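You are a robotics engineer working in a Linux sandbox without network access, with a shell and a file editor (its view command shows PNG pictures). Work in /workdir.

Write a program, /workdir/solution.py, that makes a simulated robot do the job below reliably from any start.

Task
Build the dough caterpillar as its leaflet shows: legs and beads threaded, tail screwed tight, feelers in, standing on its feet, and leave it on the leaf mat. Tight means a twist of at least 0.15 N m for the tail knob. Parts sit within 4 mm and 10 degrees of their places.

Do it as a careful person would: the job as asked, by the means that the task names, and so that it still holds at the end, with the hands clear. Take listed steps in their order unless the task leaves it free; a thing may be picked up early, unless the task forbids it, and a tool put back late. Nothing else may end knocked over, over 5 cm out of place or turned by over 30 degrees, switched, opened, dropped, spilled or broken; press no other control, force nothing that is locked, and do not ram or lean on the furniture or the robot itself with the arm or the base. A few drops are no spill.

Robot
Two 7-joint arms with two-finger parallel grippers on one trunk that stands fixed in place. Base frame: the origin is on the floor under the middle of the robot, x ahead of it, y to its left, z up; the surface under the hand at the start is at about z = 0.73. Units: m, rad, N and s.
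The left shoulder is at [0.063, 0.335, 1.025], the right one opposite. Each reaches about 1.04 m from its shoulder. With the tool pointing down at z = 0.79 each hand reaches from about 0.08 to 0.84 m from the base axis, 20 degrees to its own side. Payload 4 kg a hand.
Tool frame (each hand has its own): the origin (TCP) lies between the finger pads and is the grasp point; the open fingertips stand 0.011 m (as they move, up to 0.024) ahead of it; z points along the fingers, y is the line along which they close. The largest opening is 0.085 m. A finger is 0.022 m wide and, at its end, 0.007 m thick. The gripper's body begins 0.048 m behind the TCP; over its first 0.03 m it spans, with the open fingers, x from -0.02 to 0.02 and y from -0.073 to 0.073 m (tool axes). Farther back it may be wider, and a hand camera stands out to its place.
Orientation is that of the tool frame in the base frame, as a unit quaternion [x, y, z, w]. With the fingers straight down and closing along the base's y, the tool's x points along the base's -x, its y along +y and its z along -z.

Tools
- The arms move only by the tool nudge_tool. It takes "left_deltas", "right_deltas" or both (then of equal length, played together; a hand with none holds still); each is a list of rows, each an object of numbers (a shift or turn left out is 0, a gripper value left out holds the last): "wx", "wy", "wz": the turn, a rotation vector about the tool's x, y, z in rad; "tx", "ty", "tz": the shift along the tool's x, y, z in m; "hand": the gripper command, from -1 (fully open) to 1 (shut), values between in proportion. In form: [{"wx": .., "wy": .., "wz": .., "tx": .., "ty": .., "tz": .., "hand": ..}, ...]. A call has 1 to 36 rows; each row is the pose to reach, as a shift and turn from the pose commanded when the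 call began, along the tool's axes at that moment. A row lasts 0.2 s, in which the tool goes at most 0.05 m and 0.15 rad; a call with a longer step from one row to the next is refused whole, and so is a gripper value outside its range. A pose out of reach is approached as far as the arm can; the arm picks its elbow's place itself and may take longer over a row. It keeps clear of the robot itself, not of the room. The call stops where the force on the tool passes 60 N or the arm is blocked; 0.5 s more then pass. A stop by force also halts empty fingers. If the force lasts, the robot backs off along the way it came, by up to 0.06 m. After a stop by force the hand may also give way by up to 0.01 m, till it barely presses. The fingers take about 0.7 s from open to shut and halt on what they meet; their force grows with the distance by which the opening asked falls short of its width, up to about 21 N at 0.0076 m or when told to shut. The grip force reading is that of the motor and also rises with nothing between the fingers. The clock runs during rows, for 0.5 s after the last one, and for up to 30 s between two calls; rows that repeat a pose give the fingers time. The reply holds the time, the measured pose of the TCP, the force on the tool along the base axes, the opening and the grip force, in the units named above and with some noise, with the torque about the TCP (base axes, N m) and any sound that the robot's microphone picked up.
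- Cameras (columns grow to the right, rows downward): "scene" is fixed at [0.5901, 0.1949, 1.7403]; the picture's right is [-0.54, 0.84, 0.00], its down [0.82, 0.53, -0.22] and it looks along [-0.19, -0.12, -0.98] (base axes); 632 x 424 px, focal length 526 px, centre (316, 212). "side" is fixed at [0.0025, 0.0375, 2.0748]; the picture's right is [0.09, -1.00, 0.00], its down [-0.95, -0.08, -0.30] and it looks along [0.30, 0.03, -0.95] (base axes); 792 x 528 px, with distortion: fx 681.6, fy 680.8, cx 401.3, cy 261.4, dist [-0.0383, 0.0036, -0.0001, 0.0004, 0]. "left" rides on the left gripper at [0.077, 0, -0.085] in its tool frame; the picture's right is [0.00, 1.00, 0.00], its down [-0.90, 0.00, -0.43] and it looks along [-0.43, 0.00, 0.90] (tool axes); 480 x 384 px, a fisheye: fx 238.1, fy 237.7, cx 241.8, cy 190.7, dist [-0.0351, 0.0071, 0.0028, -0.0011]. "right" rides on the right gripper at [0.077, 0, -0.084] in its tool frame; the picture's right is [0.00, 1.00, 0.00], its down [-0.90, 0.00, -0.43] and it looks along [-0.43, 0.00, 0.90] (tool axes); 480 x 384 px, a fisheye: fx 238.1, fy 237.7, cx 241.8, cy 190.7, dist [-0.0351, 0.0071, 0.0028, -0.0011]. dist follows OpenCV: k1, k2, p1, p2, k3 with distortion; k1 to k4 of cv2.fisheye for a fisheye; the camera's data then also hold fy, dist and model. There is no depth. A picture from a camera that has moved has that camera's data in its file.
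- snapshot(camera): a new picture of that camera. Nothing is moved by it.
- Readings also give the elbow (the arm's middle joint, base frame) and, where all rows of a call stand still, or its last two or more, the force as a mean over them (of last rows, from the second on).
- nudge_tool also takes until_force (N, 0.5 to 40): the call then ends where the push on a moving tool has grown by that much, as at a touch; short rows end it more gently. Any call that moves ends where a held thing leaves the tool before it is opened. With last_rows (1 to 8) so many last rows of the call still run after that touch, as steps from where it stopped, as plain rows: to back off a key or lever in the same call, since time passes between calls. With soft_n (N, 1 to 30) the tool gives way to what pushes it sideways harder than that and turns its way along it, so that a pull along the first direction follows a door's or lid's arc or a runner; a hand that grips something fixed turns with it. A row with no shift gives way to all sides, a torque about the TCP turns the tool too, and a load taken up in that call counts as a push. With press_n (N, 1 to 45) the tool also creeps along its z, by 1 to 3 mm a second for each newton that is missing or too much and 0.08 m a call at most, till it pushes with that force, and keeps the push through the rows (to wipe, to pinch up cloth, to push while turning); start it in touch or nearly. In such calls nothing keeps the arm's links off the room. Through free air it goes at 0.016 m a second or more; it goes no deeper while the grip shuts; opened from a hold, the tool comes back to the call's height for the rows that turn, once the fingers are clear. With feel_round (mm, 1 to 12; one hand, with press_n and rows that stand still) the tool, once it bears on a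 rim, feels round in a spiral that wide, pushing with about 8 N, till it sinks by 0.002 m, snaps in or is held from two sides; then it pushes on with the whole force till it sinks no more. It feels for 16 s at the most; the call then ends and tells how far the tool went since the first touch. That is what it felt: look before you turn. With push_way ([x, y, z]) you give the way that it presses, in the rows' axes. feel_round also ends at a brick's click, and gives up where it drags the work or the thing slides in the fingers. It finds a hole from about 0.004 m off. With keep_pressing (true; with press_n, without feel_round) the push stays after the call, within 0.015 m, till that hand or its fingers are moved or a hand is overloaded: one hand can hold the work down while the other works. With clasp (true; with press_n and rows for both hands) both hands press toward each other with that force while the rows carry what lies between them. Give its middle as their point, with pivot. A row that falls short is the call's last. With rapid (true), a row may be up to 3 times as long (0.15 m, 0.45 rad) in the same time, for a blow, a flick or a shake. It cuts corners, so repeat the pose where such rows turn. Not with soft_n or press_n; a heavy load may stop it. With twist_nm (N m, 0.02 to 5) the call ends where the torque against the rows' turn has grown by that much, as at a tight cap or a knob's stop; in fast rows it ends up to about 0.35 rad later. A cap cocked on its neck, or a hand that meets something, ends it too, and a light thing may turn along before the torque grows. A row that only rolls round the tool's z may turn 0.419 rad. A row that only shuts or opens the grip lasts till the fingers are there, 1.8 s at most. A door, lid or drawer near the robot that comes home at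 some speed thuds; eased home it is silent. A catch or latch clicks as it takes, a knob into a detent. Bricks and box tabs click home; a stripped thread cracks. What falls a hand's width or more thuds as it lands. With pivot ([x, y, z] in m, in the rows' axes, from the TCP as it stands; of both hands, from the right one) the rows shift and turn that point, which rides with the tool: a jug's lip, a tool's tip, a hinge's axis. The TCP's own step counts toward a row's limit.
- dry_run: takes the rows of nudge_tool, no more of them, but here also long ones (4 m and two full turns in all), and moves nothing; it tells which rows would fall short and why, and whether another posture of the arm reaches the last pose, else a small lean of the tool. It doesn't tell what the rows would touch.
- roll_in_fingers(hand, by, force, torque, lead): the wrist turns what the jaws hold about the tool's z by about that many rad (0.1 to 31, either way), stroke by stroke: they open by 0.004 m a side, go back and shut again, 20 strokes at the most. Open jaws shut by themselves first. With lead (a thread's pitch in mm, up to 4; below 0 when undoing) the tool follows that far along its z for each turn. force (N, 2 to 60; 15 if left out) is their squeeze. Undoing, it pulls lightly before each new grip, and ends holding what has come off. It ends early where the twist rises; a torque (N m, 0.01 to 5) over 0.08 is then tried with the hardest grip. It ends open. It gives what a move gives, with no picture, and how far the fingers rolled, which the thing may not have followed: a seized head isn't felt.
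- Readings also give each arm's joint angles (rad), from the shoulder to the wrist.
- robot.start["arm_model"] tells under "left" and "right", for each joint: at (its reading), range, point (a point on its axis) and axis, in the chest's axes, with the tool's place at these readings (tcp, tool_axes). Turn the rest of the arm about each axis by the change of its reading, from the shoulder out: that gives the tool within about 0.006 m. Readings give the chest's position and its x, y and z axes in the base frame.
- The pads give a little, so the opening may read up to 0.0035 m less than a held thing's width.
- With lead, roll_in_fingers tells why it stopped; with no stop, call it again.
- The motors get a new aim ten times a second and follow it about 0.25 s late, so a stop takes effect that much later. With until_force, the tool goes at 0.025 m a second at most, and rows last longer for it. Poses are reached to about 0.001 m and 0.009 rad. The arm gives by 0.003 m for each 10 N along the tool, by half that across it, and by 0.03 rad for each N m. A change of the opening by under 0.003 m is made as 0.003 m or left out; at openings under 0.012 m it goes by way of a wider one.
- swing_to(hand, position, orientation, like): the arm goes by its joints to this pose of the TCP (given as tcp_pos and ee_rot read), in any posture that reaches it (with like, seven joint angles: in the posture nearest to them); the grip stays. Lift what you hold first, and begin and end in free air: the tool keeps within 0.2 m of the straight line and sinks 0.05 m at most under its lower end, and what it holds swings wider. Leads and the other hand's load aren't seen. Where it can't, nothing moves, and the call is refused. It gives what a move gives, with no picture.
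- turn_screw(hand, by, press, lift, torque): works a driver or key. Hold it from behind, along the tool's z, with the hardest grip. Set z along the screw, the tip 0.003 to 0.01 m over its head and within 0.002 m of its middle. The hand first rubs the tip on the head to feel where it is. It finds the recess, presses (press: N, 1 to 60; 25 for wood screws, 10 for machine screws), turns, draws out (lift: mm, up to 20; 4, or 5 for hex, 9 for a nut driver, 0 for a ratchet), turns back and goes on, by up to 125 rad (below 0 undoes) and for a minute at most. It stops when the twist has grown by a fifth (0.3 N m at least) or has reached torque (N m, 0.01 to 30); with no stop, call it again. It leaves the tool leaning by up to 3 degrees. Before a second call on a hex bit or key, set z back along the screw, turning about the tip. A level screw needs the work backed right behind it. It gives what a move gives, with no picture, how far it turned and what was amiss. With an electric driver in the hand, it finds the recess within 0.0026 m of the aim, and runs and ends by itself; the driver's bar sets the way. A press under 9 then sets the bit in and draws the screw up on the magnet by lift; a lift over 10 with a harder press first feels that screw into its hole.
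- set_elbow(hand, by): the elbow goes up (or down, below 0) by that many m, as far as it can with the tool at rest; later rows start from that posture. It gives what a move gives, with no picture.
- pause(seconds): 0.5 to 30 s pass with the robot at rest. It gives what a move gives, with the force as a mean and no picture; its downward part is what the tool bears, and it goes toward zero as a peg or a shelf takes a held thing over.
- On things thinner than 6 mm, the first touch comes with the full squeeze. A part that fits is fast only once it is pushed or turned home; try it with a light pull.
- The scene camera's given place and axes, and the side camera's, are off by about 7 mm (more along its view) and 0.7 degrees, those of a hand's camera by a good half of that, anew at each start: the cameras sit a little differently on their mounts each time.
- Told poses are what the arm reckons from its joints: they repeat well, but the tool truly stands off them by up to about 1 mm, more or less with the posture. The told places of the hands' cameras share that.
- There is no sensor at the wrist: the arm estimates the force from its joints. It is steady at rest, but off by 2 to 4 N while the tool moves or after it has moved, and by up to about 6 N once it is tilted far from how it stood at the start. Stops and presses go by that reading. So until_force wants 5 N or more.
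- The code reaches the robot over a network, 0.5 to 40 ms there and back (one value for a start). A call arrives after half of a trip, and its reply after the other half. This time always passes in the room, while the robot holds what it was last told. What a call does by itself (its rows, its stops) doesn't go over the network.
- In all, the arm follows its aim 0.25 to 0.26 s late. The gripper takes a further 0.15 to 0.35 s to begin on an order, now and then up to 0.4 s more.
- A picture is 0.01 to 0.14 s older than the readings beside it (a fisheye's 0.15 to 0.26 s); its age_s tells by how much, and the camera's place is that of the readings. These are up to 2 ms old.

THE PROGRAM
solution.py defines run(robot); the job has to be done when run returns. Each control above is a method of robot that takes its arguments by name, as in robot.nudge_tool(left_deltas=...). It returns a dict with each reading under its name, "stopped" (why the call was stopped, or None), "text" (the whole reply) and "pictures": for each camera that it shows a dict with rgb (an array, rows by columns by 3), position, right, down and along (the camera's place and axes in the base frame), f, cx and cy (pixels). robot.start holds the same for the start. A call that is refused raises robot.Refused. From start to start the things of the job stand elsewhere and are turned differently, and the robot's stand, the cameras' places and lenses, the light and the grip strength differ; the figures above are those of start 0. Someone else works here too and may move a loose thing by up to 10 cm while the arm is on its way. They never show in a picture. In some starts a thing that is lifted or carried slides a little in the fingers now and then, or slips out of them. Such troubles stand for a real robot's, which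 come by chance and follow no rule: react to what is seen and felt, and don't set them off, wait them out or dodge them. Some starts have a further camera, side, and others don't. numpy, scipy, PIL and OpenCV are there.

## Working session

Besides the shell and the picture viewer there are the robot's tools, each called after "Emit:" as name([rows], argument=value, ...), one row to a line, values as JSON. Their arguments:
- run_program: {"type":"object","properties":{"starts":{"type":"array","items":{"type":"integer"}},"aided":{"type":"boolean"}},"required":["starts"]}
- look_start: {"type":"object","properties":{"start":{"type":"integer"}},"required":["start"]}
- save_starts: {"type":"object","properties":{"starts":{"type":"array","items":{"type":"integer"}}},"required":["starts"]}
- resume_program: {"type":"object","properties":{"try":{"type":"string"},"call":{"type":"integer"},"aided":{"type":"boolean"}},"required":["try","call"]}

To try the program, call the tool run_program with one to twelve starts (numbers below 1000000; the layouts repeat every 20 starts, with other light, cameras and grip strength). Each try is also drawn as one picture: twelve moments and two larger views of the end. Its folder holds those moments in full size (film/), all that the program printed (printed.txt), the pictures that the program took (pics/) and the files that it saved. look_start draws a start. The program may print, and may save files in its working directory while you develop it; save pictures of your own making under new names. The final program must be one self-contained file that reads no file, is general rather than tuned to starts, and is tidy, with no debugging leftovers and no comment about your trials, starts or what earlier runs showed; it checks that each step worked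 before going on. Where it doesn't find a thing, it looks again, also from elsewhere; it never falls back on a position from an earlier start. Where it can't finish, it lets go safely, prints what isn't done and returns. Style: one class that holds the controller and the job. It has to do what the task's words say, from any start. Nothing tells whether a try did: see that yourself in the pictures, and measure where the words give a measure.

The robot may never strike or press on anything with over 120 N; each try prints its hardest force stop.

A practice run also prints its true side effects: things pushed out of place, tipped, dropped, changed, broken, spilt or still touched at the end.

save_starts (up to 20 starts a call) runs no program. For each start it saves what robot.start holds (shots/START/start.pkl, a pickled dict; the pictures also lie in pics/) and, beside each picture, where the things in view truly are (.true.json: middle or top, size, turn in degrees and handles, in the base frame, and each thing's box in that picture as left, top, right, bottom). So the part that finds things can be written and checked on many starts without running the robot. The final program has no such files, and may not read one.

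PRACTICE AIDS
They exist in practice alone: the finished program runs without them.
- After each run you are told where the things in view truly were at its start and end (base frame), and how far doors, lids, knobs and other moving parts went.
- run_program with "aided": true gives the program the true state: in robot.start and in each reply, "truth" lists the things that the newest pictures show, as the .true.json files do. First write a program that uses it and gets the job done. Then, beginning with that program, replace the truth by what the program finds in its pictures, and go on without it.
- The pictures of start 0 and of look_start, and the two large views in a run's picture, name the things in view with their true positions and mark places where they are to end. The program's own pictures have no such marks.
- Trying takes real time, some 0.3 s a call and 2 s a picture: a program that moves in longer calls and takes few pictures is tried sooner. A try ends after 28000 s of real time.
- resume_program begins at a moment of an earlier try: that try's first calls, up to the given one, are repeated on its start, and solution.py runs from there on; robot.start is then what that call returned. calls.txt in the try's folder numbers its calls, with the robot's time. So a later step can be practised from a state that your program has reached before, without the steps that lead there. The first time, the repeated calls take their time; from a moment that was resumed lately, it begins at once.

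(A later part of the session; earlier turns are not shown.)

```bash
cd /workdir && cut -c1-200 runs/021_start0/log.txt | head -175
```

```text
    look 0 [18s c11] left calibrate<survey
    look 1 [19s c13] right calibrate<survey
    look 2 [20s c15] left survey<survey
    look 3 [21s c17] right survey<survey
SURVEY [21s c17] 00:28:19 count 0 body [523.51  -5.52 752.82] -0.0 squared False tight False feelers [] mat [534.6  39.3   0. ] leaflet 0.074 next ['setting up the head']
    look 4 [33s c22] right take_top<set_head
    look 5 [36s c26] right take_top<set_head
      fit find_top score 0.81 shift [ 0.16  0.08 -0.02] turn [-0.08  0.03 -0.03] -> [523.69  -5.42 996.8 ]
      grip [42s c29] right close_on 0 -> 0.0083 20.6
    look 6 [60s c39] left survey<survey
    look 7 [61s c41] right survey<survey
SURVEY [61s c41] 00:28:54 count 0 body [489.62  99.29 753.  ] 0.0 squared False tight False feelers [] mat [534.6  39.3   0. ] leaflet 0.074 next ['setting up the head']
    look 8 [73s c45] right face_head<find_turn
      fit face_head score 0.64 shift [-0.48  0.82 -0.32] turn [-0.02  0.    0.  ] -> [489.14 100.1  752.68]
      turn 0.3 [([0.49, 0.1, 0.864], 0.0)]
    look 9 [87s c52] left survey<survey
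    look 10 [88s c54] right survey<survey
SURVEY [88s c54] 00:29:20 count 0 body [489.14 100.1  752.68] 0.3 squared True tight False feelers [] mat [534.6  39.3   0. ] leaflet 0.074 next ['threading the legs and beads']
      find_parts leg 2 views: [([326.9, -227.1], -5, 'up'), ([376.4, 316.2], -172, 'up'), ([346.6, 104.0], -10, 'up')]
    plan leg right cost 1.7 from [346.64 103.99] heading -10 lean 0 to [ 589.66 -100.7   812.  ] heading 0 
    plan leg right cost 6.6 from [346.64 103.99] heading -10 lean 40 to [ 489.14  100.1  1011.68] heading 0 high
    plan leg right cost 1.7 from [346.64 103.99] heading -10 lean 0 to [ 589.66 -100.7   812.  ] heading 0 
    look 11 [102s c59] right fetch<put_by
      find_parts leg 1 views: [([346.8, 102.5], -11, 'up'), ([375.6, 314.2], -172, 'up'), ([327.3, -227.0], -5, 'up')]
      fit pick_up score 0.81 shift [ 0.    0.01 -0.01] turn [ 0.    0.   -0.03] -> [346.8  102.51 734.97]
    look 12 [108s c63] right pick_up<fetch
      fit pick_up score 0.76 shift [0.05 0.2  0.49] turn [-0.    0.01 -0.07] -> [346.85 102.71 735.47]
      grip [111s c65] right pick_up 0.0 -> 0.0281 20.6
    look 13 [114s c68] right look_at_load<look_at_load
      held [ 0.1  0.   1.  -0.   0.2  0. ] change [ 0.1  0.   0.  -0.   0.2  0. ] w 0.0281 true-est [-0.    1.01 -0.97] tilt 0 yaw 0.0 vs 0
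    look 14 [133s c77] left survey<survey
    look 15 [134s c79] right survey<survey
SURVEY [134s c79] 00:30:10 count 0 body [489.14 100.1  752.68] 0.3 squared True tight False feelers [] mat [534.6  39.3   0. ] leaflet 0.074 next ['threading the legs and beads']
      find_parts leg 2 views: [([326.7, -227.5], -5, 'up'), ([376.4, 316.2], -172, 'up'), ([590.9, -101.8], 0, 'up')]
    plan leg right cost 4.7 from [ 590.85 -101.8 ] heading 0 lean 40 to [ 489.14  100.1  1011.68] heading 0 
    look 16 [148s c84] right fetch<thread
      find_parts leg 1 views: [([591.8, -100.3], 1, 'up')]
      fit pick_up score 0.83 shift [-0.08 -0.02  0.09] turn [-0.  -0.   0.1] -> [ 591.73 -100.36  735.17]
    look 17 [153s c88] right pick_up<fetch
      fit pick_up score 0.79 shift [-2.07 -0.    2.59] turn [-0.    0.02 -0.23] -> [ 589.66 -100.36  737.75]
      grip [155s c90] right pick_up 0.0 -> 0.0281 20.8
    look 18 [161s c94] right look_at_load<look_at_load
      held [-0.6  0.  -0.5 -0.   0.3  0. ] change [ 0.   0.  -0.  -0.   0.3  0. ] w 0.0281 true-est [ 1.79  0.4  -0.76] tilt 0 yaw 0.0 vs 0
    look 19 [164s c97] right look_at_load<look_at_load
      held [-0.6  0.  -0.4 -0.1  0.6  0. ] change [ 0.  -0.   0.  -0.   0.3  0. ] w 0.0281 true-est [ 1.68  0.3  -0.84] tilt 0 yaw 0.0 vs 0
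      fit find_top score 0.84 shift [ 0.12 -0.37  0.74] turn [-0.06  0.06 -0.03] -> [489.27  99.74 997.42]
    look 20 [166s c100] right look_at_load<look_at_load
      held [-0.6  0.  -0.4 -0.1  0.7  0. ] change [ 0.   0.   0.  -0.   0.2 -0. ] w 0.0281 true-est [ 0.87  0.28 -0.93] tilt 0 yaw 0.0 vs 0
      [196s c109] swing_to go_to_lookout<rest right [0.4706, -0.1701, 1.1103] F [0.3, 0.2, -1.1] w 0.0853 []
    look 21 [198s c111] left survey<survey
    look 22 [199s c113] right survey<survey
      is_there brown z 0.779 score 0.60 cover [0.61 0.56] dz -1.5 True
SURVEY [199s c113] 00:31:20 count 1 body [489.27  99.74 753.42] 0.3 squared True tight False feelers [] mat [534.6  39.3   0. ] leaflet 0.074 next ['threading the legs and beads']
      find_parts blue 2 views: [([356.1, -30.8], -2, 'up'), ([315.4, 179.6], -2, 'up')]
    plan blue right cost 0.8 from [356.14 -30.84] heading 88 lean 0 to [ 589.66 -100.7   825.  ] heading 90 
    plan blue left cost 1.8 from [356.14 -30.84] heading -92 lean 40 to [ 489.27   99.74 1025.42] heading -90 
    plan blue left cost 1.8 from [356.14 -30.84] heading -92 lean 40 to [ 489.27   99.74 1025.42] heading -90 
    look 23 [220s c117] left fetch<thread
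      find_parts blue 1 views: [([356.7, -30.0], 1, 'up')]
      fit pick_up score 0.77 shift [0.01 0.07 0.08] turn [-0.  0.  0.] -> [356.72 -29.95 748.18]
    look 24 [225s c121] left pick_up<fetch
      fit pick_up score 0.66 shift [0.24 0.95 1.12] turn [-0.  0. -0.] -> [356.96 -29.01 749.31]
      grip [227s c123] left pick_up 0.038 -> 0.0396 2.6
    look 25 [232s c127] left look_at_load<look_at_load
      held [ 3.7 -0.3 -1.9  0.1 -6.7  0. ] change [ 3.4 -0.3 -1.2  0.1 -6.7  0. ] w 0.0396 true-est [ 0.69  2.81 -0.33] tilt 0 yaw 95.0 vs -90
    look 26 [235s c130] left look_at_load<look_at_load
      held [ 3.7 -0.3 -1.9  0.1 -6.7  0. ] change [ 0. -0.  0. -0.  0.  0.] w 0.0396 true-est [ 0.1   2.49 -0.41] tilt 6 yaw 95.0 vs -90
      fit find_top score 0.82 shift [1.66 0.06 0.53] turn [-0.1   0.02 -0.03] -> [490.93  99.8  997.96]
    look 27 [238s c133] left look_at_load<look_at_load
      held [ 3.7 -0.2 -1.9  0.1 -6.7  0. ] change [ 0.   0.1 -0.   0.   0.  -0. ] w 0.0396 true-est [0.15 2.82 0.16] tilt 7 yaw 95.0 vs -90
      grip [251s c137] left rest 0.0576 -> 0.0583 0.1
    look 28 [260s c142] left survey<survey
    look 29 [262s c144] right survey<survey
      is_there blue z 0.803 score 0.80 cover [0.93 0.88] dz -1.0 True
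SURVEY [262s c144] 00:32:59 count 2 body [490.93  99.8  753.96] 0.3 squared True tight False feelers [] mat [534.6  39.3   0. ] leaflet 0.074 next ['threading the legs and beads']
      find_parts orange 2 views: [([439.7, 284.1], 0, 'up'), ([503.3, -219.0], 1, 'up')]
    plan orange right cost 0.6 from [ 503.28 -218.99] heading 91 lean 0 to [ 589.66 -100.7   825.  ] heading 90 
    plan orange left cost 1.7 from [439.72 284.12] heading 150 lean 40 to [ 490.93   99.8  1025.96] heading -120 
    plan orange left cost 1.7 from [439.72 284.12] heading 150 lean 40 to [ 490.93   99.8  1025.96] heading -120 
    look 30 [282s c148] left fetch<thread
      find_parts orange 1 views: [([439.6, 284.3], 0, 'up')]
      fit pick_up score 0.83 shift [ 0.09 -0.03  0.13] turn [0. 0. 0.] -> [439.7  284.3  748.26]
    look 31 [286s c152] left pick_up<fetch
      fit pick_up score 0.76 shift [ 0.32 -0.25  0.37] turn [-0. -0.  0.] -> [440.02 284.05 748.64]
      grip [288s c154] left pick_up 0.038 -> 0.0392 2.3
    look 32 [296s c158] left look_at_load<look_at_load
      held [ 0.9 -0.1 -1.9  0.  -4.5 -0. ] change [ 1.3 -0.1 -1.8  0.  -4.5 -0. ] w 0.0389 true-est [ 0.58  0.92 -0.18] tilt 0 yaw -168.0 vs -120
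    look 33 [299s c161] left look_at_load<look_at_load
      held [ 0.9 -0.1 -1.9  0.  -4.5 -0. ] change [0. 0. 0. 0. 0. 0.] w 0.0389 true-est [ 0.85  0.8  -0.02] tilt 4 yaw -168.0 vs -120
      fit find_top score 0.79 shift [-0.44  1.99  0.25] turn [-0.04 -0.08 -0.06] -> [490.48 101.78 998.2 ]
    look 34 [302s c164] left look_at_load<look_at_load
      held [ 1.  -0.2 -1.9  0.  -4.4 -0. ] change [ 0. -0. -0.  0.  0.  0.] w 0.0389 true-est [0.7  1.01 0.01] tilt 4 yaw -168.0 vs -120
      off [319s c170] go_to_lookout<rest left [-1.4  0.3  0.7 -0.1  0.1 -0.1] q [ 0.46  0.24  0.58  1.41 -0.13  1.53 -1.46]
    look 35 [322s c173] left survey<survey
    look 36 [323s c175] right survey<survey
      is_there orange z 0.839 score 0.87 cover [0.97 0.88] dz -0.9 True
SURVEY [323s c175] 00:34:51 count 3 body [490.48 101.78 754.2 ] 0.3 squared True tight False feelers [] mat [534.6  39.3   0. ] leaflet 0.074 next ['threading the legs and beads']
      find_parts leg 2 views: [([326.5, -227.0], -4, 'up'), ([376.4, 315.2], -173, 'up')]
    plan leg right cost 3.1 from [ 326.46 -226.98] heading 176 lean 0 to [ 589.66 -100.7   812.  ] heading -180 
    plan leg left cost 5.6 from [376.43 315.21] heading -173 lean 40 to [ 490.48  101.78 1013.2 ] heading 0 high
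    plan leg right cost 3.1 from [ 326.46 -226.98] heading 176 lean 0 to [ 589.66 -100.7   812.  ] heading -180 
    look 37 [332s c179] right fetch<put_by
      find_parts leg 1 views: [([326.0, -226.0], -5, 'up')]
      fit pick_up score 0.81 shift [-0.    0.01  0.02] turn [ 0.   -0.    0.04] -> [ 325.96 -225.99  735.04]
    look 38 [336s c183] right pick_up<fetch
      fit pick_up score 0.64 shift [-0.1   0.25  0.64] turn [ 0.   -0.01 -0.15] -> [ 325.87 -225.74  735.68]
      grip [338s c185] right pick_up 0.0 -> 0.0281 20.5
    look 39 [342s c188] right look_at_load<look_at_load
      held [-0.7  0.  -0.2 -0.1 -0.4 -0.2] change [-0.2  0.   0.1 -0.1 -0.4 -0.2] w 0.0281 true-est [ 0.59  0.28 -1.13] tilt 0 yaw -1.0 vs -0
    look 40 [355s c196] left survey<survey
    look 41 [356s c198] right survey<survey
SURVEY [356s c198] 00:36:00 count 3 body [490.48 101.78 754.2 ] 0.3 squared True tight False feelers [] mat [534.6  39.3   0. ] leaflet 0.074 next ['threading the legs and beads']
      find_parts leg 2 views: [([376.4, 315.2], -173, 'up'), ([589.9, -101.4], 0, 'up')]
    plan leg right cost 5.2 from [ 589.95 -101.42] heading -0 lean 40 to [ 490.48  101.78 1013.2 ] heading 0 high
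    look 42 [371s c203] right fetch<thread
      find_parts leg 1 views: [([591.7, -100.7], 0, 'up')]
      fit pick_up score 0.82 shift [-0.04  0.01  0.04] turn [-0.    0.   -0.03] -> [ 591.66 -100.7   735.08]
    look 43 [375s c207] right pick_up<fetch
      fit pick_up score 0.77 shift [-1.71 -0.01  2.2 ] turn [ 0.    0.01 -0.06] -> [ 589.95 -100.71  737.28]
      grip [377s c209] right pick_up 0.0 -> 0.0281 20.6
    look 44 [384s c213] right look_at_load<look_at_load
      held [ 0.1 -0.   0.2  0.   0.2 -0. ] change [ 0.1 -0.   0.2  0.   0.2 -0. ] w 0.0281 true-est [ 0.35  0.13 -0.36] tilt 0 yaw 0.0 vs 0
    look 45 [386s c216] right look_at_load<look_at_load
      held [ 0.2 -0.   0.2 -0.   0.4  0. ] change [ 0.  -0.   0.1 -0.   0.2  0. ] w 0.0281 true-est [-0.24 -0.1  -0.58] tilt 0 yaw 0.0 vs 0
      fit find_top score 0.71 shift [ 0.26  0.04 -0.46] turn [-0.03 -0.03 -0.04] -> [490.74 101.83 997.75]
    look 46 [389s c219] right look_at_load<look_at_load
      held [ 0.2 -0.   0.3  0.   0.5 -0. ] change [ 0.  -0.   0.   0.   0.1 -0. ] w 0.0281 true-est [ 0.05  0.47 -0.39] tilt 0 yaw 0.0 vs 0
    look 47 [413s c229] left survey<survey
    look 48 [414s c231] right survey<survey
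      is_there brown z 0.862 score 0.66 cover [0.5  0.71] dz -1.5 False
      is_there brown z 0.868 score 0.57 cover [0.56 0.73] dz -6.3 True
SURVEY [414s c231] 00:38:04 count 4 body [490.74 101.83 753.75] 0.3 squared True tight False feelers [] mat [534.6  39.3   0. ] leaflet 0.074 next ['threading the legs and beads']
      find_parts red 2 views: [([378.0, -120.4], -2, 'up')]
    plan red right cost 0.7 from [ 378.04 -120.42] heading 88 lean 0 to [ 589.66 -100.7   825.  ] heading 90 
    plan red right cost 1.6 from [ 378.04 -120.42] heading 178 lean 40 to [ 490.74  101.83 1025.75] heading 120 
    plan red right cost 1.6 from [ 378.04 -120.42] heading 178 lean 40 to [ 490.74  101.83 1025.75] heading 120 
    look 49 [435s c235] right fetch<thread
      find_parts red 1 views: [([381.3, -119.9], 47, 'LYING')]
    plan red right cost 9.2 from [ 381.26 -119.87] heading 47 lean 50 to [ 490.74  101.83 1025.75] heading 90 
    look 50 [444s c239] right fetch<thread
      find_parts red 1 views: [([378.7, -119.9], 2, 'up')]
    plan red right cost 1.9 from [ 378.7  -119.91] heading -58 lean 40 to [ 490.74  101.83 1025.75] heading -30 
    look 51 [460s c244] right fetch<thread
      find_parts red 1 views: [([379.0, -119.7], 0, 'up')]
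      fit pick_up score 0.75 shift [-0.01  0.01  0.06] turn [-0. -0.  0.] -> [ 378.95 -119.71  748.12]
    look 52 [464s c248] right pick_up<fetch
      fit pick_up score 0.67 shift [-0.24  0.3   0.5 ] turn [-0. -0.  0.] -> [ 378.71 -119.41  748.62]
      grip [467s c250] right pick_up 0.038 -> 0.0396 2.5
      off [470s c251] deliver<thread right [-0.9 -1.2  0.6 -0.2  0.3  0.1] q [1.26 0.43 0.19 1.59 0.66 1.23 1.28]
    look 53 [473s c254] right look_at_load<look_at_load
      held [ 3.2 -0.  -0.4  0.  -4.7  0. ] change [ 3.1 -0.  -0.7  0.  -4.7  0. ] w 0.0392 true-est [-2.21  0.99  0.57] tilt 0 yaw 116.0 vs -30
    look 54 [476s c257] right look_at_load<look_at_load
      held [ 3.2 -0.  -0.3  0.  -4.7  0. ] change [0. 0. 0. 0. 0. 0.] w 0.0392 true-est [-1.46  1.22 -0.04] tilt 5 yaw 116.0 vs -30
      fit find_top score 0.77 shift [-0.18 -0.13  0.4 ] turn [-0.08  0.02 -0.07] -> [490.56 101.7  998.15]
    look 55 [478s c260] right look_at_load<look_at_load
      held [ 3.2 -0.  -0.3  0.  -4.7  0. ] change [ 0. -0. -0.  0.  0.  0.] w 0.0392 true-est [-1.61  1.58  0.59] tilt 5 yaw 116.0 vs -30
    look 56 [501s c270] left survey<survey
    look 57 [502s c272] right survey<survey
    look 58 [508s c276] left search<survey
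    look 59 [519s c282] right search<survey
    look 60 [534s c289] left search<survey
    look 61 [555s c297] right search<survey
PRINT [564s c300] Setback: no head is to be seen.
['build', 'survey', 'survey', 'search']
    look 62 [568s c302] left survey<survey
    look 63 [569s c304] right survey<survey
    look 64 [575s c308] left search<survey
    look 65 [586s c314] right search<survey
    look 66 [602s c321] left search<survey
    look 67 [623s c329] right search<survey
PRINT [632s c332] Setback: no head is to be seen.
['build', 'survey', 'survey', 'search']
    look 68 [636s c334] left survey<survey
    look 69 [637s c336] right survey<survey
    look 70 [643s c340] left search<survey
```

```bash
cd /workdir && ls && wc -l src/*.py dev/*.py && cat src/a_geometry.py src/b_shapes.py
```

```text
dev
job.py
pics
runs
shots
solution.py
src
start0
tab.py
v
   114 src/a_geometry.py
   127 src/b_shapes.py
   199 src/c_seeing.py
   143 src/d_finding.py
    91 src/e_arms.py
   392 src/f_control.py
   279 src/g_job.py
     4 src/z_run.py
    33 dev/ba.py
    84 dev/base.py
    55 dev/base2.py
    55 dev/base3.py
    27 dev/cam.py
    17 dev/d1.py
    87 dev/d2.py
     7 dev/ed.py
    33 dev/ex1.py
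    19 dev/ex10.py
    18 dev/ex11.py
    18 dev/ex12.py
    19 dev/ex13.py
    14 dev/ex14.py
    28 dev/ex15.py
    52 dev/ex2.py
    32 dev/ex3.py
    29 dev/ex4.py
    23 dev/ex5.py
    12 dev/ex6.py
    52 dev/ex7.py
    60 dev/ex8.py
    31 dev/ex9.py
    56 dev/gripfit.py
    52 dev/k2.py
    45 dev/kin.py
    64 dev/lib.py
    10 dev/mk.py
    18 dev/mont.py
    27 dev/ortho.py
    15 dev/snaps.py
     1 dev/st0.py
    45 dev/t6.py
    32 dev/t7.py
    22 dev/t8.py
    38 dev/t9.py
    31 dev/t_k2.py
  2610 total
"""Builds the dough caterpillar of the leaflet and leaves it standing on the leaf mat.

The head is stood on the mat with its rod up, the legs and beads are threaded from above, and
the tail knob is screwed on while the other hand holds the head. The caterpillar is then tipped
onto its feet and gets its feelers. Everything is found with the two hand cameras, by fitting
the outlines of the parts to the edges in the pictures.
"""
from itertools import product
from types import SimpleNamespace as Record

import cv2
import numpy as np
from numpy.linalg import inv, norm
from scipy.spatial.transform import Rotation

MM = 0.001
DEG = np.pi / 180
UP = np.array([0.0, 0.0, 1.0])
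HANDS = ("left", "right")
TABLE = 0.73
MAT, MAT_TOP = (0.2, 0.4), TABLE + 2 * MM
LEAFLET_WIDTH, LEAFLET_HEIGHT, LEAFLET_SLOPE = 0.42, 0.265, 0.72
TURNS = np.arange(0, 360, 30) * DEG


# ------------------------------------------------------------------ poses, as 4 x 4 matrices

def frame(position=(0, 0, 0), turn=(0, 0, 0)):
    """The pose with that position and rotation vector; stacks of them give stacks."""
    position, turn = np.broadcast_arrays(np.asarray(position, float), np.asarray(turn, float))
    pose = np.zeros(turn.shape[:-1] + (4, 4))
    matrices = Rotation.from_rotvec(turn.reshape(-1, 3).copy()).as_matrix()
    pose[..., :3, :3] = matrices.reshape(turn.shape + (3,))
    pose[..., :3, 3] = position
    pose[..., 3, 3] = 1
    return pose


def origin(pose):
    return pose[..., :3, 3]


def turn_of(pose):
    turns = Rotation.from_matrix(pose[..., :3, :3].reshape(-1, 3, 3)).as_rotvec()
    return turns.reshape(pose.shape[:-2] + (3,))


def apply(pose, points):
    return points @ np.swapaxes(pose[..., :3, :3], -1, -2) + pose[..., None, :3, 3]


def moved(pose, shift):
    return frame(shift) @ pose


def placed(pose, position):
    return moved(pose, position - origin(pose))


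def at_height(pose, z):
    return moved(pose, np.multiply.outer(z - pose[..., 2, 3], UP))


def upright(position, yaw=0.0):
    return frame(position, np.multiply.outer(yaw, UP))


def aim(position, heading, lean=0.0):
    """A tool pose, fingers down, that leans them toward the heading and its camera away."""
    return upright(position, heading) @ frame(turn=(0, np.pi - lean, 0))


def on_its_side(position, heading):
    """The pose of a lying part: z toward the heading, x down."""
    return upright(position, heading) @ frame(turn=(0, np.pi / 2, 0))


def heading_of(pose):
    """The heading of a pose made by aim; for an upright or lying part, the one it was made with."""
    return np.arctan2(-pose[..., 0, 1], pose[..., 1, 1])


def stands(pose):
    return pose[2, 2] > 0.7


def toward(heading):
    return np.array([np.cos(heading), np.sin(heading), 0.0])


def wrap(angle):
    return (angle + np.pi) % (2 * np.pi) - np.pi


def unit(vectors):
    return vectors / np.maximum(norm(vectors, axis=-1, keepdims=True), 1e-12)


def apart(one, other):
    """The level distance between two poses."""
    return norm((origin(one) - origin(other))[..., :2], axis=-1)


def between(start, end, swing, share):
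    """The pose a share of the way along a straight move that swings so far about the vertical."""
    rest = turn_of(inv(start) @ upright((0, 0, 0), -swing) @ end)
    pose = upright((0, 0, 0), swing * share) @ start @ frame(turn=rest * share)
    return placed(pose, origin(start) + (origin(end) - origin(start)) * share)


def difference(one, other):
    """How far two poses are apart, and by what angle."""
    step = inv(one) @ other
    return norm(origin(step)), norm(turn_of(step))


# ------------------------------------------------------------------ the parts

# A shape is a list of convex pieces. Each has a mix of red, green and blue that reads higher
# inside its outline than outside. A piece that is `facing` somewhere is a hole in a surface.
MIX = {"blue": (-1, 0, 1), "orange": (1, 0, -1), "red": (1, -1, 0), "purple": (0, -3, 2.4),
       "pale": (0, 0, 2), "cream": (1, -2, 1), "wood": (2, 0, -2), "dark": (-0.4, -0.5, -0.3),
       "dark blue": (0, -0.5, -1), "dark orange": (-1, -0.3, 0), "dark red": (-1.2, 0, 0)}
# Hue in degrees, saturation and brightness, each from and to, with the table taken for white.
COLOURS = {"blue": (180, 230, 0.45, 1, 0.2, 2), "orange": (18, 55, 0.6, 1, 0.4, 2),
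           "red": (-25, 12, 0.52, 1, 0.25, 2), "purple": (240, 300, 0.28, 1, 0.2, 2),
           "brown": (-25, 32, 0.1, 0.6, 0.17, 0.72), "green": (80, 160, 0.09, 1, 0.3, 2),
           "wood": (10, 50, 0.2, 0.6, 0.45, 1.1)}


def piece(points, colour=None, facing=None):
    mix = None if colour is None else np.array(MIX[colour], float)
    return Record(points=np.asarray(points, float) * MM, mix=mix, facing=facing)


def lathe(profile, sides=36):
    angles = np.arange(sides) * 2 * np.pi / sides
    return np.array([(r * np.cos(a), r * np.sin(a), z) for r, z in profile for a in angles])


def ball(radius, half_length, centre=0.0):
    angles = np.linspace(-1, 1, 13) * np.arcsin(half_length / radius)
    return lathe(zip(radius * np.cos(angles), centre + radius * np.sin(angles)))


def box(xs, ys, zs):
    return np.array([(x, y, z) for x in xs for y in ys for z in zs], float)


def plate(corners, side=1):
    return np.array([(x, side * y, z) for x, y in corners for z in (-5, 5)], float)


def posed(shape, pose):
    return [Record(points=apply(pose, each.points), mix=each.mix,
                   facing=None if each.facing is None else pose[:3, :3] @ each.facing)
            for each in shape]


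def bead(colour):
    bores = [piece(lathe([(7, 18 * end)]), f"dark {colour}", end * UP) for end in (1, -1)]
    return [piece(ball(22, 18), colour)] + bores


def feeler(length):
    return [piece(ball(7.5, 7.5), "red"),
            piece(lathe([(3, 0), (3, 2.5 - length), (2, -length)], 16), "wood")]


def rod(start, colour="wood"):
    """The rod, from so many mm above the head's middle up to its tip."""
    shaft = [piece(box((-4.5, 4.5), (-4.5, 4.5), (start, 224)), colour)] if start < 224 else []
    return shaft + [piece(lathe([(3.6, max(start, 224)), (3.6, 243), (2.8, 244)], 16), colour)]


# Each part's z runs along the rod, toward the tail, and its x toward the feet.
HUB = [(-14, 8.5), (-8.8, 14), (4.9, 14), (14, 4)]
SHANK = [(4.9, 14), (25.3, 21.8), (34, 21.8), (34, 11.5), (14, 4), (4.9, 4)]
TOE = [(25.3, 21.8), (27.2, 29), (31.5, 29), (34, 26), (34, 21.8)]
LEG = ([piece(np.r_[plate(HUB), plate(HUB, -1)], "dark")]
       + [piece(plate(corners, side), "dark") for corners in (SHANK, TOE) for side in (1, -1)]
       + [piece(box((-4.8, 4.8), (-4.8, 4.8), [5 * end]), "dark", end * UP) for end in (1, -1)])
KNOB = [piece(lathe([(15, -17), (16, -3.5), (14, 3), (10, 8), (6.7, 13), (1.5, 16)]), "purple")]
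STICK = 51.5 * MM                      # from the middle of a feeler's ball to its foot
FEELER = feeler(51.5)
HEAD_BACK, ROD_TIP = 21 * MM, 244 * MM  # along the rod, from the middle of the head
HOLES = np.array([(-24.3, 11.35, -1.2), (-24.3, -11.35, -1.2)]) * MM
HOLE_DEPTH = 17 * MM
HEAD = [piece(ball(27, 21), "cream")] + [
    piece([hole + (side * 0.467 * y, y, z) for y, z, _ in lathe([(3.4, 0)], 16)], "dark",
          unit(hole)) for hole, side in zip(HOLES / MM, (1, -1))]
BLOCK = [piece(box((-21, 69), (-20, 20), (-56.5, -34.5)), "wood")]   # about one of its feelers
# The open gripper as its own camera sees it: pad, finger, knuckle, links and palm, in tool axes.
GRIPPER = [piece(np.multiply(corners, (1, side, 1)), "dark") for side in (1, -1) for corners in (
    [(11.4, 48.5, -1.6), (11.3, 48.6, 6.2), (9.9, 41.6, 8.1), (-10.1, 42.3, 9.3), (-9.5, 41.8, -27)],
    [(7.7, 55.2, -25.1), (7.5, 55.3, -1.9), (7.4, 53.4, 3.1)],
    [(11.8, 56.3, -36), (12.9, 54.5, -32.9), (12.6, 52.5, -30.1)],
    [(8.1, 67.3, -35.3), (7.3, 60.9, -32.4)],
    [(12.6, 69.6, -66.7), (12.4, 73.1, -41.3), (12.4, 72.5, -38.7), (12.6, 70.2, -36.5),
     (13.1, 65.7, -35.9), (11.4, 62.3, -37.6)],
    [(-10.6, 61, -41.5), (-11, 58.2, -65.4)],
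    [(17.9, 29.3, -67.7), (17.5, 40, -55.4), (17.5, 31.3, -47.7), (18.1, 20.7, -60)],
    [(8.8, 23.6, -56.4), (9, 20.1, -53.1), (8.9, 16.2, -51.2)],
    [(11.1, 16.3, -49.7), (11, 7.8, -49.7), (10.8, 3.8, -50.7)])]



def kind_of_part(shape, colour, symmetries, **measures):
    """A kind of part; its symmetries are the turns after which it is the same.

    Its measures, in mm: the radius; the height of its middle when standing and lying; the least
    and greatest width of its patch of colour; the opening with which the fingers come, the
    squeeze that they are told to shut to, and the least that they read with it gripped.
    """
    return Record(shape=shape, colour=colour, symmetries=symmetries, round=len(symmetries) > 1,
                  **{name: np.multiply(value, MM) for name, value in measures.items()})


SPINS = upright((0, 0, 0), TURNS)
PARTS = {
    "leg": kind_of_part(LEG, "brown", SPINS[:1], radius=32, standing=5, lying=5,
                        patch=(25, 65), opening=48, squeeze=0, gripped=25),
    "knob": kind_of_part(KNOB, "purple", SPINS, radius=17, standing=17, lying=16,
                         patch=(24, 50), opening=55, squeeze=0, gripped=28),
    "feeler": kind_of_part(FEELER, "red", SPINS, radius=9, standing=56.5, lying=7.5,
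                           patch=(9, 23), opening=35, squeeze=0, gripped=11),
    **{colour: kind_of_part(bead(colour), colour, np.r_[SPINS, SPINS @ frame(turn=(np.pi, 0, 0))],
                            radius=23, standing=18, lying=22,
                            patch=(32, 68), opening=64, squeeze=38, gripped=38.6)
       for colour in ("blue", "orange", "red")}}
ORDER = ("leg", "blue", "orange", "leg", "red", "blue", "leg", "orange", "knob")
LENGTHS = np.array([2 * PARTS[kind].standing for kind in ORDER])
TOPS = HEAD_BACK + np.r_[0, np.cumsum(LENGTHS)]    # where so many parts end, from the head's middle
PLACES = frame(np.outer(TOPS[:-1] + LENGTHS / 2, UP))
STANDING, LYING = MAT_TOP + HEAD_BACK, MAT_TOP + 34 * MM   # the height of the head's middle


def body_shape(count):
    """The head and its rod with so many parts on it."""
    return HEAD + rod(21) + [each for kind, place in zip(ORDER[:count], PLACES)
                             for each in posed(PARTS[kind].shape, place)]
```

```bash
cd /workdir && cat src/c_seeing.py
```

```text
# ------------------------------------------------------------------ pictures

def make_view(picture, tool, opening, mount=None):
    """A hand camera's picture, white-balanced on its bright parts, with the camera's pose.

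    mount is the camera's pose in the tool's frame, and the told one where it is left out.
    """
    rgb = picture["rgb"].astype(np.float32)
    brightness = rgb.sum(axis=2)
    low, high = np.percentile(brightness, (60, 90))
    white = np.median(rgb[(brightness >= low) & (brightness <= high)], axis=0)
    axes = np.column_stack([picture[axis] for axis in ("right", "down", "along")])
    told = frame(picture["position"], Rotation.from_matrix(axes).as_rotvec())
    return Record(rgb=cv2.GaussianBlur(rgb / np.maximum(white, 1), (0, 0), 0.6), tool=tool,
                  pose=told if mount is None else tool @ mount, dist=np.array(picture["dist"]),
                  focal=np.array([picture["f"], picture["fy"]]),
                  centre=np.array([picture["cx"], picture["cy"]]),
                  blanks=posed(fingers(opening), tool))


def fingers(opening):
    """Blank pieces for what the hand hides in its own picture."""
    half = opening / 2 / MM
    tip = 24 - 13 * (half / 42.5) ** 3
    blocks = [box((-11, 11), (half, half + 8), (tip - 38, tip)),
              box((-8, 8), (half, half + 14), (tip - 45, tip - 6)),
              np.r_[box((-14, 19), (half + 1, half + 30), [tip - 42]),
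                    box((-19, 19), (0, 62), [-80]), box([-19], (0, 40), [-48])]]
    return [piece(block * (1, side, 1)) for block in blocks for side in (1, -1)]


def hiding(view, shape):
    """The view with whatever a posed shape covers left out."""
    blanks = [piece(each.points / MM) for each in shape if each.facing is None]
    return Record(**{**vars(view), "blanks": view.blanks + blanks})


def from_tool(view):
    """The view in the frame of the tool that took it."""
    back = inv(view.tool)
    return Record(**{**vars(view), "pose": back @ view.pose, "blanks": posed(view.blanks, back)})


def stretch(view, angle):
    return np.polyval(np.r_[view.dist[::-1], 1], angle ** 2)


def project(view, points):
    local = (points - origin(view.pose)) @ view.pose[:3, :3]
    angle = np.arctan2(norm(local[..., :2], axis=-1), local[..., 2])[..., None]
    return unit(local[..., :2]) * angle * stretch(view, angle) * view.focal + view.centre


def sight(view, pixels):
    """The directions, in the base frame, in which those pixels look."""
    offset = (pixels - view.centre) / view.focal
    angle = radius = norm(offset, axis=-1, keepdims=True)
    for _ in range(6):
        angle = radius / stretch(view, angle)
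    return np.concatenate([unit(offset) * np.sin(angle), np.cos(angle)], -1) @ view.pose[:3, :3].T


def in_picture(view, pixels, margin=6):
    size = np.array(view.rgb.shape[1::-1])
    return (((pixels > margin) & (pixels < size - margin)).all(axis=-1)
            & (norm(pixels - view.centre, axis=-1) < 0.53 * size[0] - margin))


def sample(view, pixels):
    pixels = pixels.astype(np.float32)
    return cv2.remap(view.rgb, pixels[..., 0], pixels[..., 1], cv2.INTER_LINEAR)


def coloured(rgb, colour):
    hue, saturation, value = np.moveaxis(cv2.cvtColor(rgb, cv2.COLOR_RGB2HSV), -1, 0)
    first, last, pale, full, dark, bright = COLOURS[colour]
    return (((hue - first) % 360 < last - first) & (saturation > pale) & (saturation <= full)
            & (value > dark) & (value < bright))


def patches(view, colour, z):
    """The patches of a colour, each as the points where its pixels meet the level z."""
    mask = cv2.morphologyEx(coloured(view.rgb, colour).astype(np.uint8), cv2.MORPH_OPEN,
                            np.ones((3, 3), np.uint8))
    for blank in view.blanks:
        cv2.fillConvexPoly(mask, cv2.convexHull(project(view, blank.points).astype(np.int32)), 0)
    count, labels = cv2.connectedComponents(mask)
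    eye, found = origin(view.pose), []
    for label in range(1, count):
        pixels = np.argwhere(labels == label)[:, ::-1]
        rays = sight(view, pixels)
        if len(pixels) >= 15 and rays[:, 2].max() < -0.15:
            ranges = (z - eye[2]) / rays[:, 2]
            points = eye + rays * ranges[:, None]
            width = 2 * np.sqrt((ranges ** 2).sum() / view.focal.prod() / np.pi)
            found.append(Record(points=points, middle=points.mean(axis=0), width=width))
    return found


def outline(view, shape, spacing=2.5):
    """Points along the outline of a posed shape: in space, in the picture, normal and mix."""
    eye = origin(view.pose)
    shape = [each for each in shape if each.facing is None
             or each.facing @ unit(eye - each.points.mean(axis=0)) > 0.35]
    ahead = unit(sum(unit(each.points.mean(axis=0) - eye) for each in shape if each.mix is not None))
    across = unit(np.cross(ahead, view.pose[:3, 1]))
    axes = np.column_stack([across, np.cross(ahead, across), ahead])
    hulls, rims = [], []
    for each in shape:
        local = (each.points - eye) @ axes
        flat = local[:, :2] / np.maximum(local[:, 2:], 0.1 * norm(local, axis=1, keepdims=True))
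        order = cv2.convexHull(flat.astype(np.float32), returnPoints=False)[:, 0]
        order = np.r_[order, order[0]]
        outward = unit(np.diff(flat[order], axis=0)[:, ::-1] * (1, -1))
        if each.facing is None:
            hulls.append((each, outward, (outward * flat[order[1:]]).sum(axis=1)))
        if each.mix is not None:
            rims.append((each, each.points[order], outward))
    found = []
    for each, corners, outward in rims:
        angles = norm(np.diff(unit(corners - eye), axis=0), axis=1)
        lengths = np.r_[0, np.cumsum(angles)] * view.focal[0]
        marks = np.arange(spacing / 2, lengths[-1], spacing)
        side = np.searchsorted(lengths, marks) - 1
        share = (marks - lengths[side]) / np.diff(lengths)[side]
        ranges = norm(corners - eye, axis=1)
        share = share * ranges[side] / (share * ranges[side] + (1 - share) * ranges[side + 1])
        points = corners[side] + (corners[side + 1] - corners[side]) * share[:, None]
        local = (points - eye) @ axes
        beyond = local[:, :2] / local[:, 2:] + outward[side] * 1.5 / view.focal[0]
        pixels = project(view, points)
        keep = in_picture(view, pixels)
        for other, normals, limits in hulls:
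            if other is not each and (each.facing is None or other.mix is None):
                keep &= (beyond @ normals.T > limits).any(axis=1)
        along = unit(project(view, points + unit(np.diff(corners, axis=0))[side] * 1e-5) - pixels)
        found.append(np.c_[points, pixels, along[:, ::-1] * (1, -1),
                           np.tile(each.mix, (len(points), 1))][keep])
    return np.split(np.concatenate(found), (3, 5, 7), axis=1)


def edges(view, pixels, normals, mixes, reach):
    """How far along each normal the picture's edge lies, and how much that finding counts."""
    steps = np.arange(-reach - 1.5, reach + 1.6, 0.5)
    colours = sample(view, pixels[:, None] + normals[:, None] * steps[:, None])
    profile = (colours * mixes[:, None]).sum(axis=2)
    fall, steps = profile[:, :-4] - profile[:, 4:], steps[2:-2]
    left, middle, right = fall[:, :-2], fall[:, 1:-1], fall[:, 2:]
    peaks = np.where((middle >= left) & (middle >= right), middle, 0)
    best = np.argmax(peaks / (1 + (steps[1:-1] / reach) ** 2), axis=1)
    left, middle, right, peak = (row[np.arange(len(best)), best]
                                 for row in (left, middle, right, peaks))
    offsets = steps[1:-1][best] + 0.25 * (right - left) / np.maximum(2 * middle - left - right, 1e-6)
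    return np.where(peak > 0, offsets, 0), np.clip((peak - 0.04) / 0.08, 0, 1)


def fit(views, shape, guess, slack, reaches=(8, 5, 3, 2, 2), axes=np.eye(3)):
    """The pose near a guess at which a shape's outline lies on the edges in the pictures.

    slack is the uncertainty of the guess along and about the axes, in mm and degrees. Returns
    the pose and the share of the outline that the pictures bear out.
    """
    scale = np.r_[np.multiply(slack, np.repeat((MM, DEG), 3)), 0.4]
    change, pose, score = np.zeros(7), guess, 0.0
    for reach in reaches:
        slopes, gaps, weights = [], [], []
        for view in views:
            points, pixels, normals, mixes = outline(view, posed(shape, pose) + view.blanks)
            if len(points):
                offsets, counts = edges(view, pixels, normals, mixes, reach)
                pull = ((project(view, points + axes.T[:, None] * 1e-5) - pixels) * normals).sum(2)
                twist = np.cross((points - origin(pose)) @ axes, pull.T)
                slopes.append(np.c_[pull.T / 1e-5, twist / 1e-5, np.ones(len(points))] * scale)
                gaps.append(offsets - change[6] * scale[6])
                weights.append(counts)
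        if sum(map(len, gaps)) < 12:
            return guess, 0.0
        slopes, gaps, weights = (np.concatenate(rows) for rows in (slopes, gaps, weights))
        step = np.zeros(7)
        for tolerance in (reach, reach / 2, reach / 4, reach / 4):
            trust = weights / (1 + ((gaps - slopes @ step) / tolerance) ** 2) ** 2
            step = np.linalg.solve(slopes.T * trust @ slopes + np.eye(7),
                                   slopes.T * trust @ gaps - change)
        change += step
        score = np.mean(weights * np.exp(-(gaps - slopes @ step) ** 2))
        shift, turn = (change * scale)[:6].reshape(2, 3) @ axes.T
        pose = placed(frame(turn=turn) @ guess, origin(guess) + shift)
    return pose, score


def cover(view, shape, colour):
    """The share of a posed shape's outline that has the colour just inside it."""
    solid = [each for each in shape if each.facing is None]
    _, pixels, normals, _ = outline(view, solid + view.blanks)
    if len(pixels) < 6:
        return 0.0
    return coloured(sample(view, (pixels - 2 * normals)[None]), colour).mean()
```

```bash
cd /workdir && cat src/d_finding.py
```

```text
# ------------------------------------------------------------------ finding things

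def obstacle(xs, ys, zs, radius=0.0, slope=0.0):
    """A box, given by ranges or single values, that is widened by the radius and may lean back."""
    return Record(low=np.array([np.min(each) for each in (xs, ys, zs)]),
                  high=np.array([np.max(each) for each in (xs, ys, zs)]),
                  radius=radius, slope=slope)


def clearest(fits):
    return max(fits, key=lambda found: found[1], default=(None, 0.0))


def find_mount(view):
    """The camera's pose in the tool's frame, from the open gripper's outline, and the score."""
    view = from_tool(view)
    view.blanks = []
    seen, score = clearest(
        fit([view], posed(GRIPPER, inv(view.pose)), view.pose @ frame((0, 0, depth * MM)),
            (3, 3, 6, 0.4, 0.4, 0.4), (16, 12, 8, 5, 3, 2, 2, 2), view.pose[:3, :3])
        for depth in (-8, -4, 0, 4, 8))
    return view.pose @ inv(seen) @ view.pose, score


def find_mat(views):
    """The middle of the mat, with y along its length and x away from the robot."""
    greens = [patch.points[:, :2] for view in views for patch in patches(view, "green", MAT_TOP)
              if patch.width > 0.1]
    if not greens:
        return []
    hull = cv2.convexHull(np.concatenate(greens).astype(np.float32))
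    shape = Record(**cv2.moments(hull))
    mat = upright((shape.m10 / shape.m00, shape.m01 / shape.m00, MAT_TOP),
                  np.arctan2(-2 * shape.mu11, shape.mu02 - shape.mu20) / 2)
    # In a glaring picture only the leaf shows, which is a little smaller than the mat.
    sides = np.ptp(hull[:, 0] @ mat[:2, :2], axis=0)
    return [mat] if np.allclose(sides, np.subtract(MAT, 0.015), atol=0.045) else []


def find_leaflet(views, mat):
    """The leaflet as an obstacle: its print is the busiest stretch of the slope behind the mat."""
    foot, step = mat[0, 3] + MAT[0] / 2 + 0.025, 2 * MM
    ys, heights = np.meshgrid(np.arange(-0.4, 0.45, step), np.arange(0.02, 0.2, step))
    grid = np.stack([foot + LEAFLET_SLOPE * heights, ys, TABLE + heights], axis=-1)
    busy = sum((abs(np.gradient(sample(view, project(view, grid)).sum(axis=2), axis=0)) > 0.08)
               .sum(axis=0) for view in views)
    middle = ys[0, np.argmax(np.convolve(busy, np.ones(int((LEAFLET_WIDTH - 0.02) / step)), "same"))]
    return obstacle((foot - 0.015, 2), middle + np.array([-0.5, 0.5]) * (LEAFLET_WIDTH + 0.02),
                    (0, TABLE + LEAFLET_HEIGHT), slope=LEAFLET_SLOPE)


def find_column(views, count):
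    """Where the colours of the standing rod, with so many parts on it, line up best."""
    bands = [(PARTS[kind].colour, place[2, 3]) for kind, place in zip(ORDER[:count], PLACES)]
    bands += [("wood", height) for height in np.arange(TOPS[count] + 10 * MM, ROD_TIP, 20 * MM)]
    grid = np.stack(np.meshgrid(np.arange(0.25, 0.8, 3 * MM), np.arange(-0.4, 0.45, 3 * MM),
                                STANDING), axis=-1)[:, :, 0]
    votes = sum(coloured(sample(view, project(view, grid + height * UP)), colour).astype(float)
                for colour, height in bands for view in views)
    return grid.reshape(-1, 3)[np.argmax(cv2.blur(votes, (3, 3)))]


def body_guesses(views, count):
    """Poses that the head may have with so many parts on its rod, standing or lying."""
    yield from upright(find_column(views, count), TURNS if count else TURNS[:1])
    for view in views if count == len(ORDER) else ():
        for tail in sized_patches(view, PARTS["knob"], LYING):
            for middle in sized_patches(view, PARTS["red"], LYING):
                along = unit(tail.middle - middle.middle)
                yield on_its_side(tail.middle - PLACES[-1, 2, 3] * along,
                                  np.arctan2(along[1], along[0]))


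def find_body(views, count, expected):
    """The head's pose, with so many parts on its rod: where it is expected, or else anywhere."""
    shape, slack = body_shape(count), (6, 6, 0.5, 0.1, 0.1, 6 if count else 0.1)
    for guesses in (expected, body_guesses(views, count)):
        pose, score = clearest(fit(views, shape, guess, slack) for guess in guesses)
        if score > 0.55:
            return [pose]
    return []


def is_there(views, part, pose):
    """Whether all views show that part at that pose."""
    pose, score = fit(views, part.shape, pose, (1, 1, 2, 1, 1, 2), (3, 2))
    shape = posed(part.shape, pose)
    return score > 0.4 and all(cover(view, shape, part.colour) > 0.5 for view in views)


def sized_patches(view, part, z):
    return [patch for patch in patches(view, part.colour, z)
            if part.patch[0] < patch.width < part.patch[1]]


def part_guesses(view, kind):
    """For each patch that may be such a part: the shapes and poses that it may have."""
    part = PARTS[kind]
    for high, low in zip(patches(view, part.colour, TABLE + part.standing),
                         patches(view, part.colour, TABLE + part.lying)):
        steep = unit(origin(view.pose) - high.middle)[2] > 0.5
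        if not (steep and part.patch[0] < low.width and high.width < part.patch[1]):
            continue
        if kind == "leg":
            yield [(LEG, upright(high.middle - 10 * MM * toward(turn), turn)) for turn in TURNS]
        elif kind == "feeler":
            yield ([(FEELER + BLOCK, upright(high.middle, turn)) for turn in TURNS]
                   + [(FEELER, on_its_side(low.middle, turn) @ frame(turn=(0, -5 * DEG, 0)))
                      for turn in np.arange(0, 360, 15) * DEG])
        else:
            yield ([(part.shape, upright(high.middle))]
                   + [(part.shape, on_its_side(low.middle, turn)) for turn in TURNS])


def find_parts(views, kind):
    """The poses of the loose parts of a kind that the views show."""
    found, slack = [], (8, 8, 0.5, 0.1, 0.1, 15)
    for view in views:
        for options in part_guesses(view, kind):
            fits = [fit([view], shape, guess, slack, (8, 5, 3, 2)) for shape, guess in options]
            # A lying part has fewer marks to match, so it has to fit by far the better.
            pose, score = clearest((pose, score * (1 if stands(pose) else 0.87))
                                   for pose, score in fits)
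            if score > 0.65:
                found.append((pose, score / norm(origin(pose) - origin(view.pose))))
    poses = []
    for pose, _ in sorted(found, key=lambda each: -each[1]):
        if all(apart(pose, other) > PARTS[kind].radius for other in poses):
            poses.append(pose)
    return poses


def find_obstacles(views):
    """Cylinders round all that may be a loose part."""
    found = []
    for view, part in product(views, PARTS.values()):
        for patch in sized_patches(view, part, TABLE + part.standing):
            if all(norm(patch.middle[:2] - other.low[:2]) > 10 * MM for other in found):
                top = TABLE + part.standing + part.lying
                found.append(obstacle(*patch.middle[:2], (0, top), part.radius))
    return found
```

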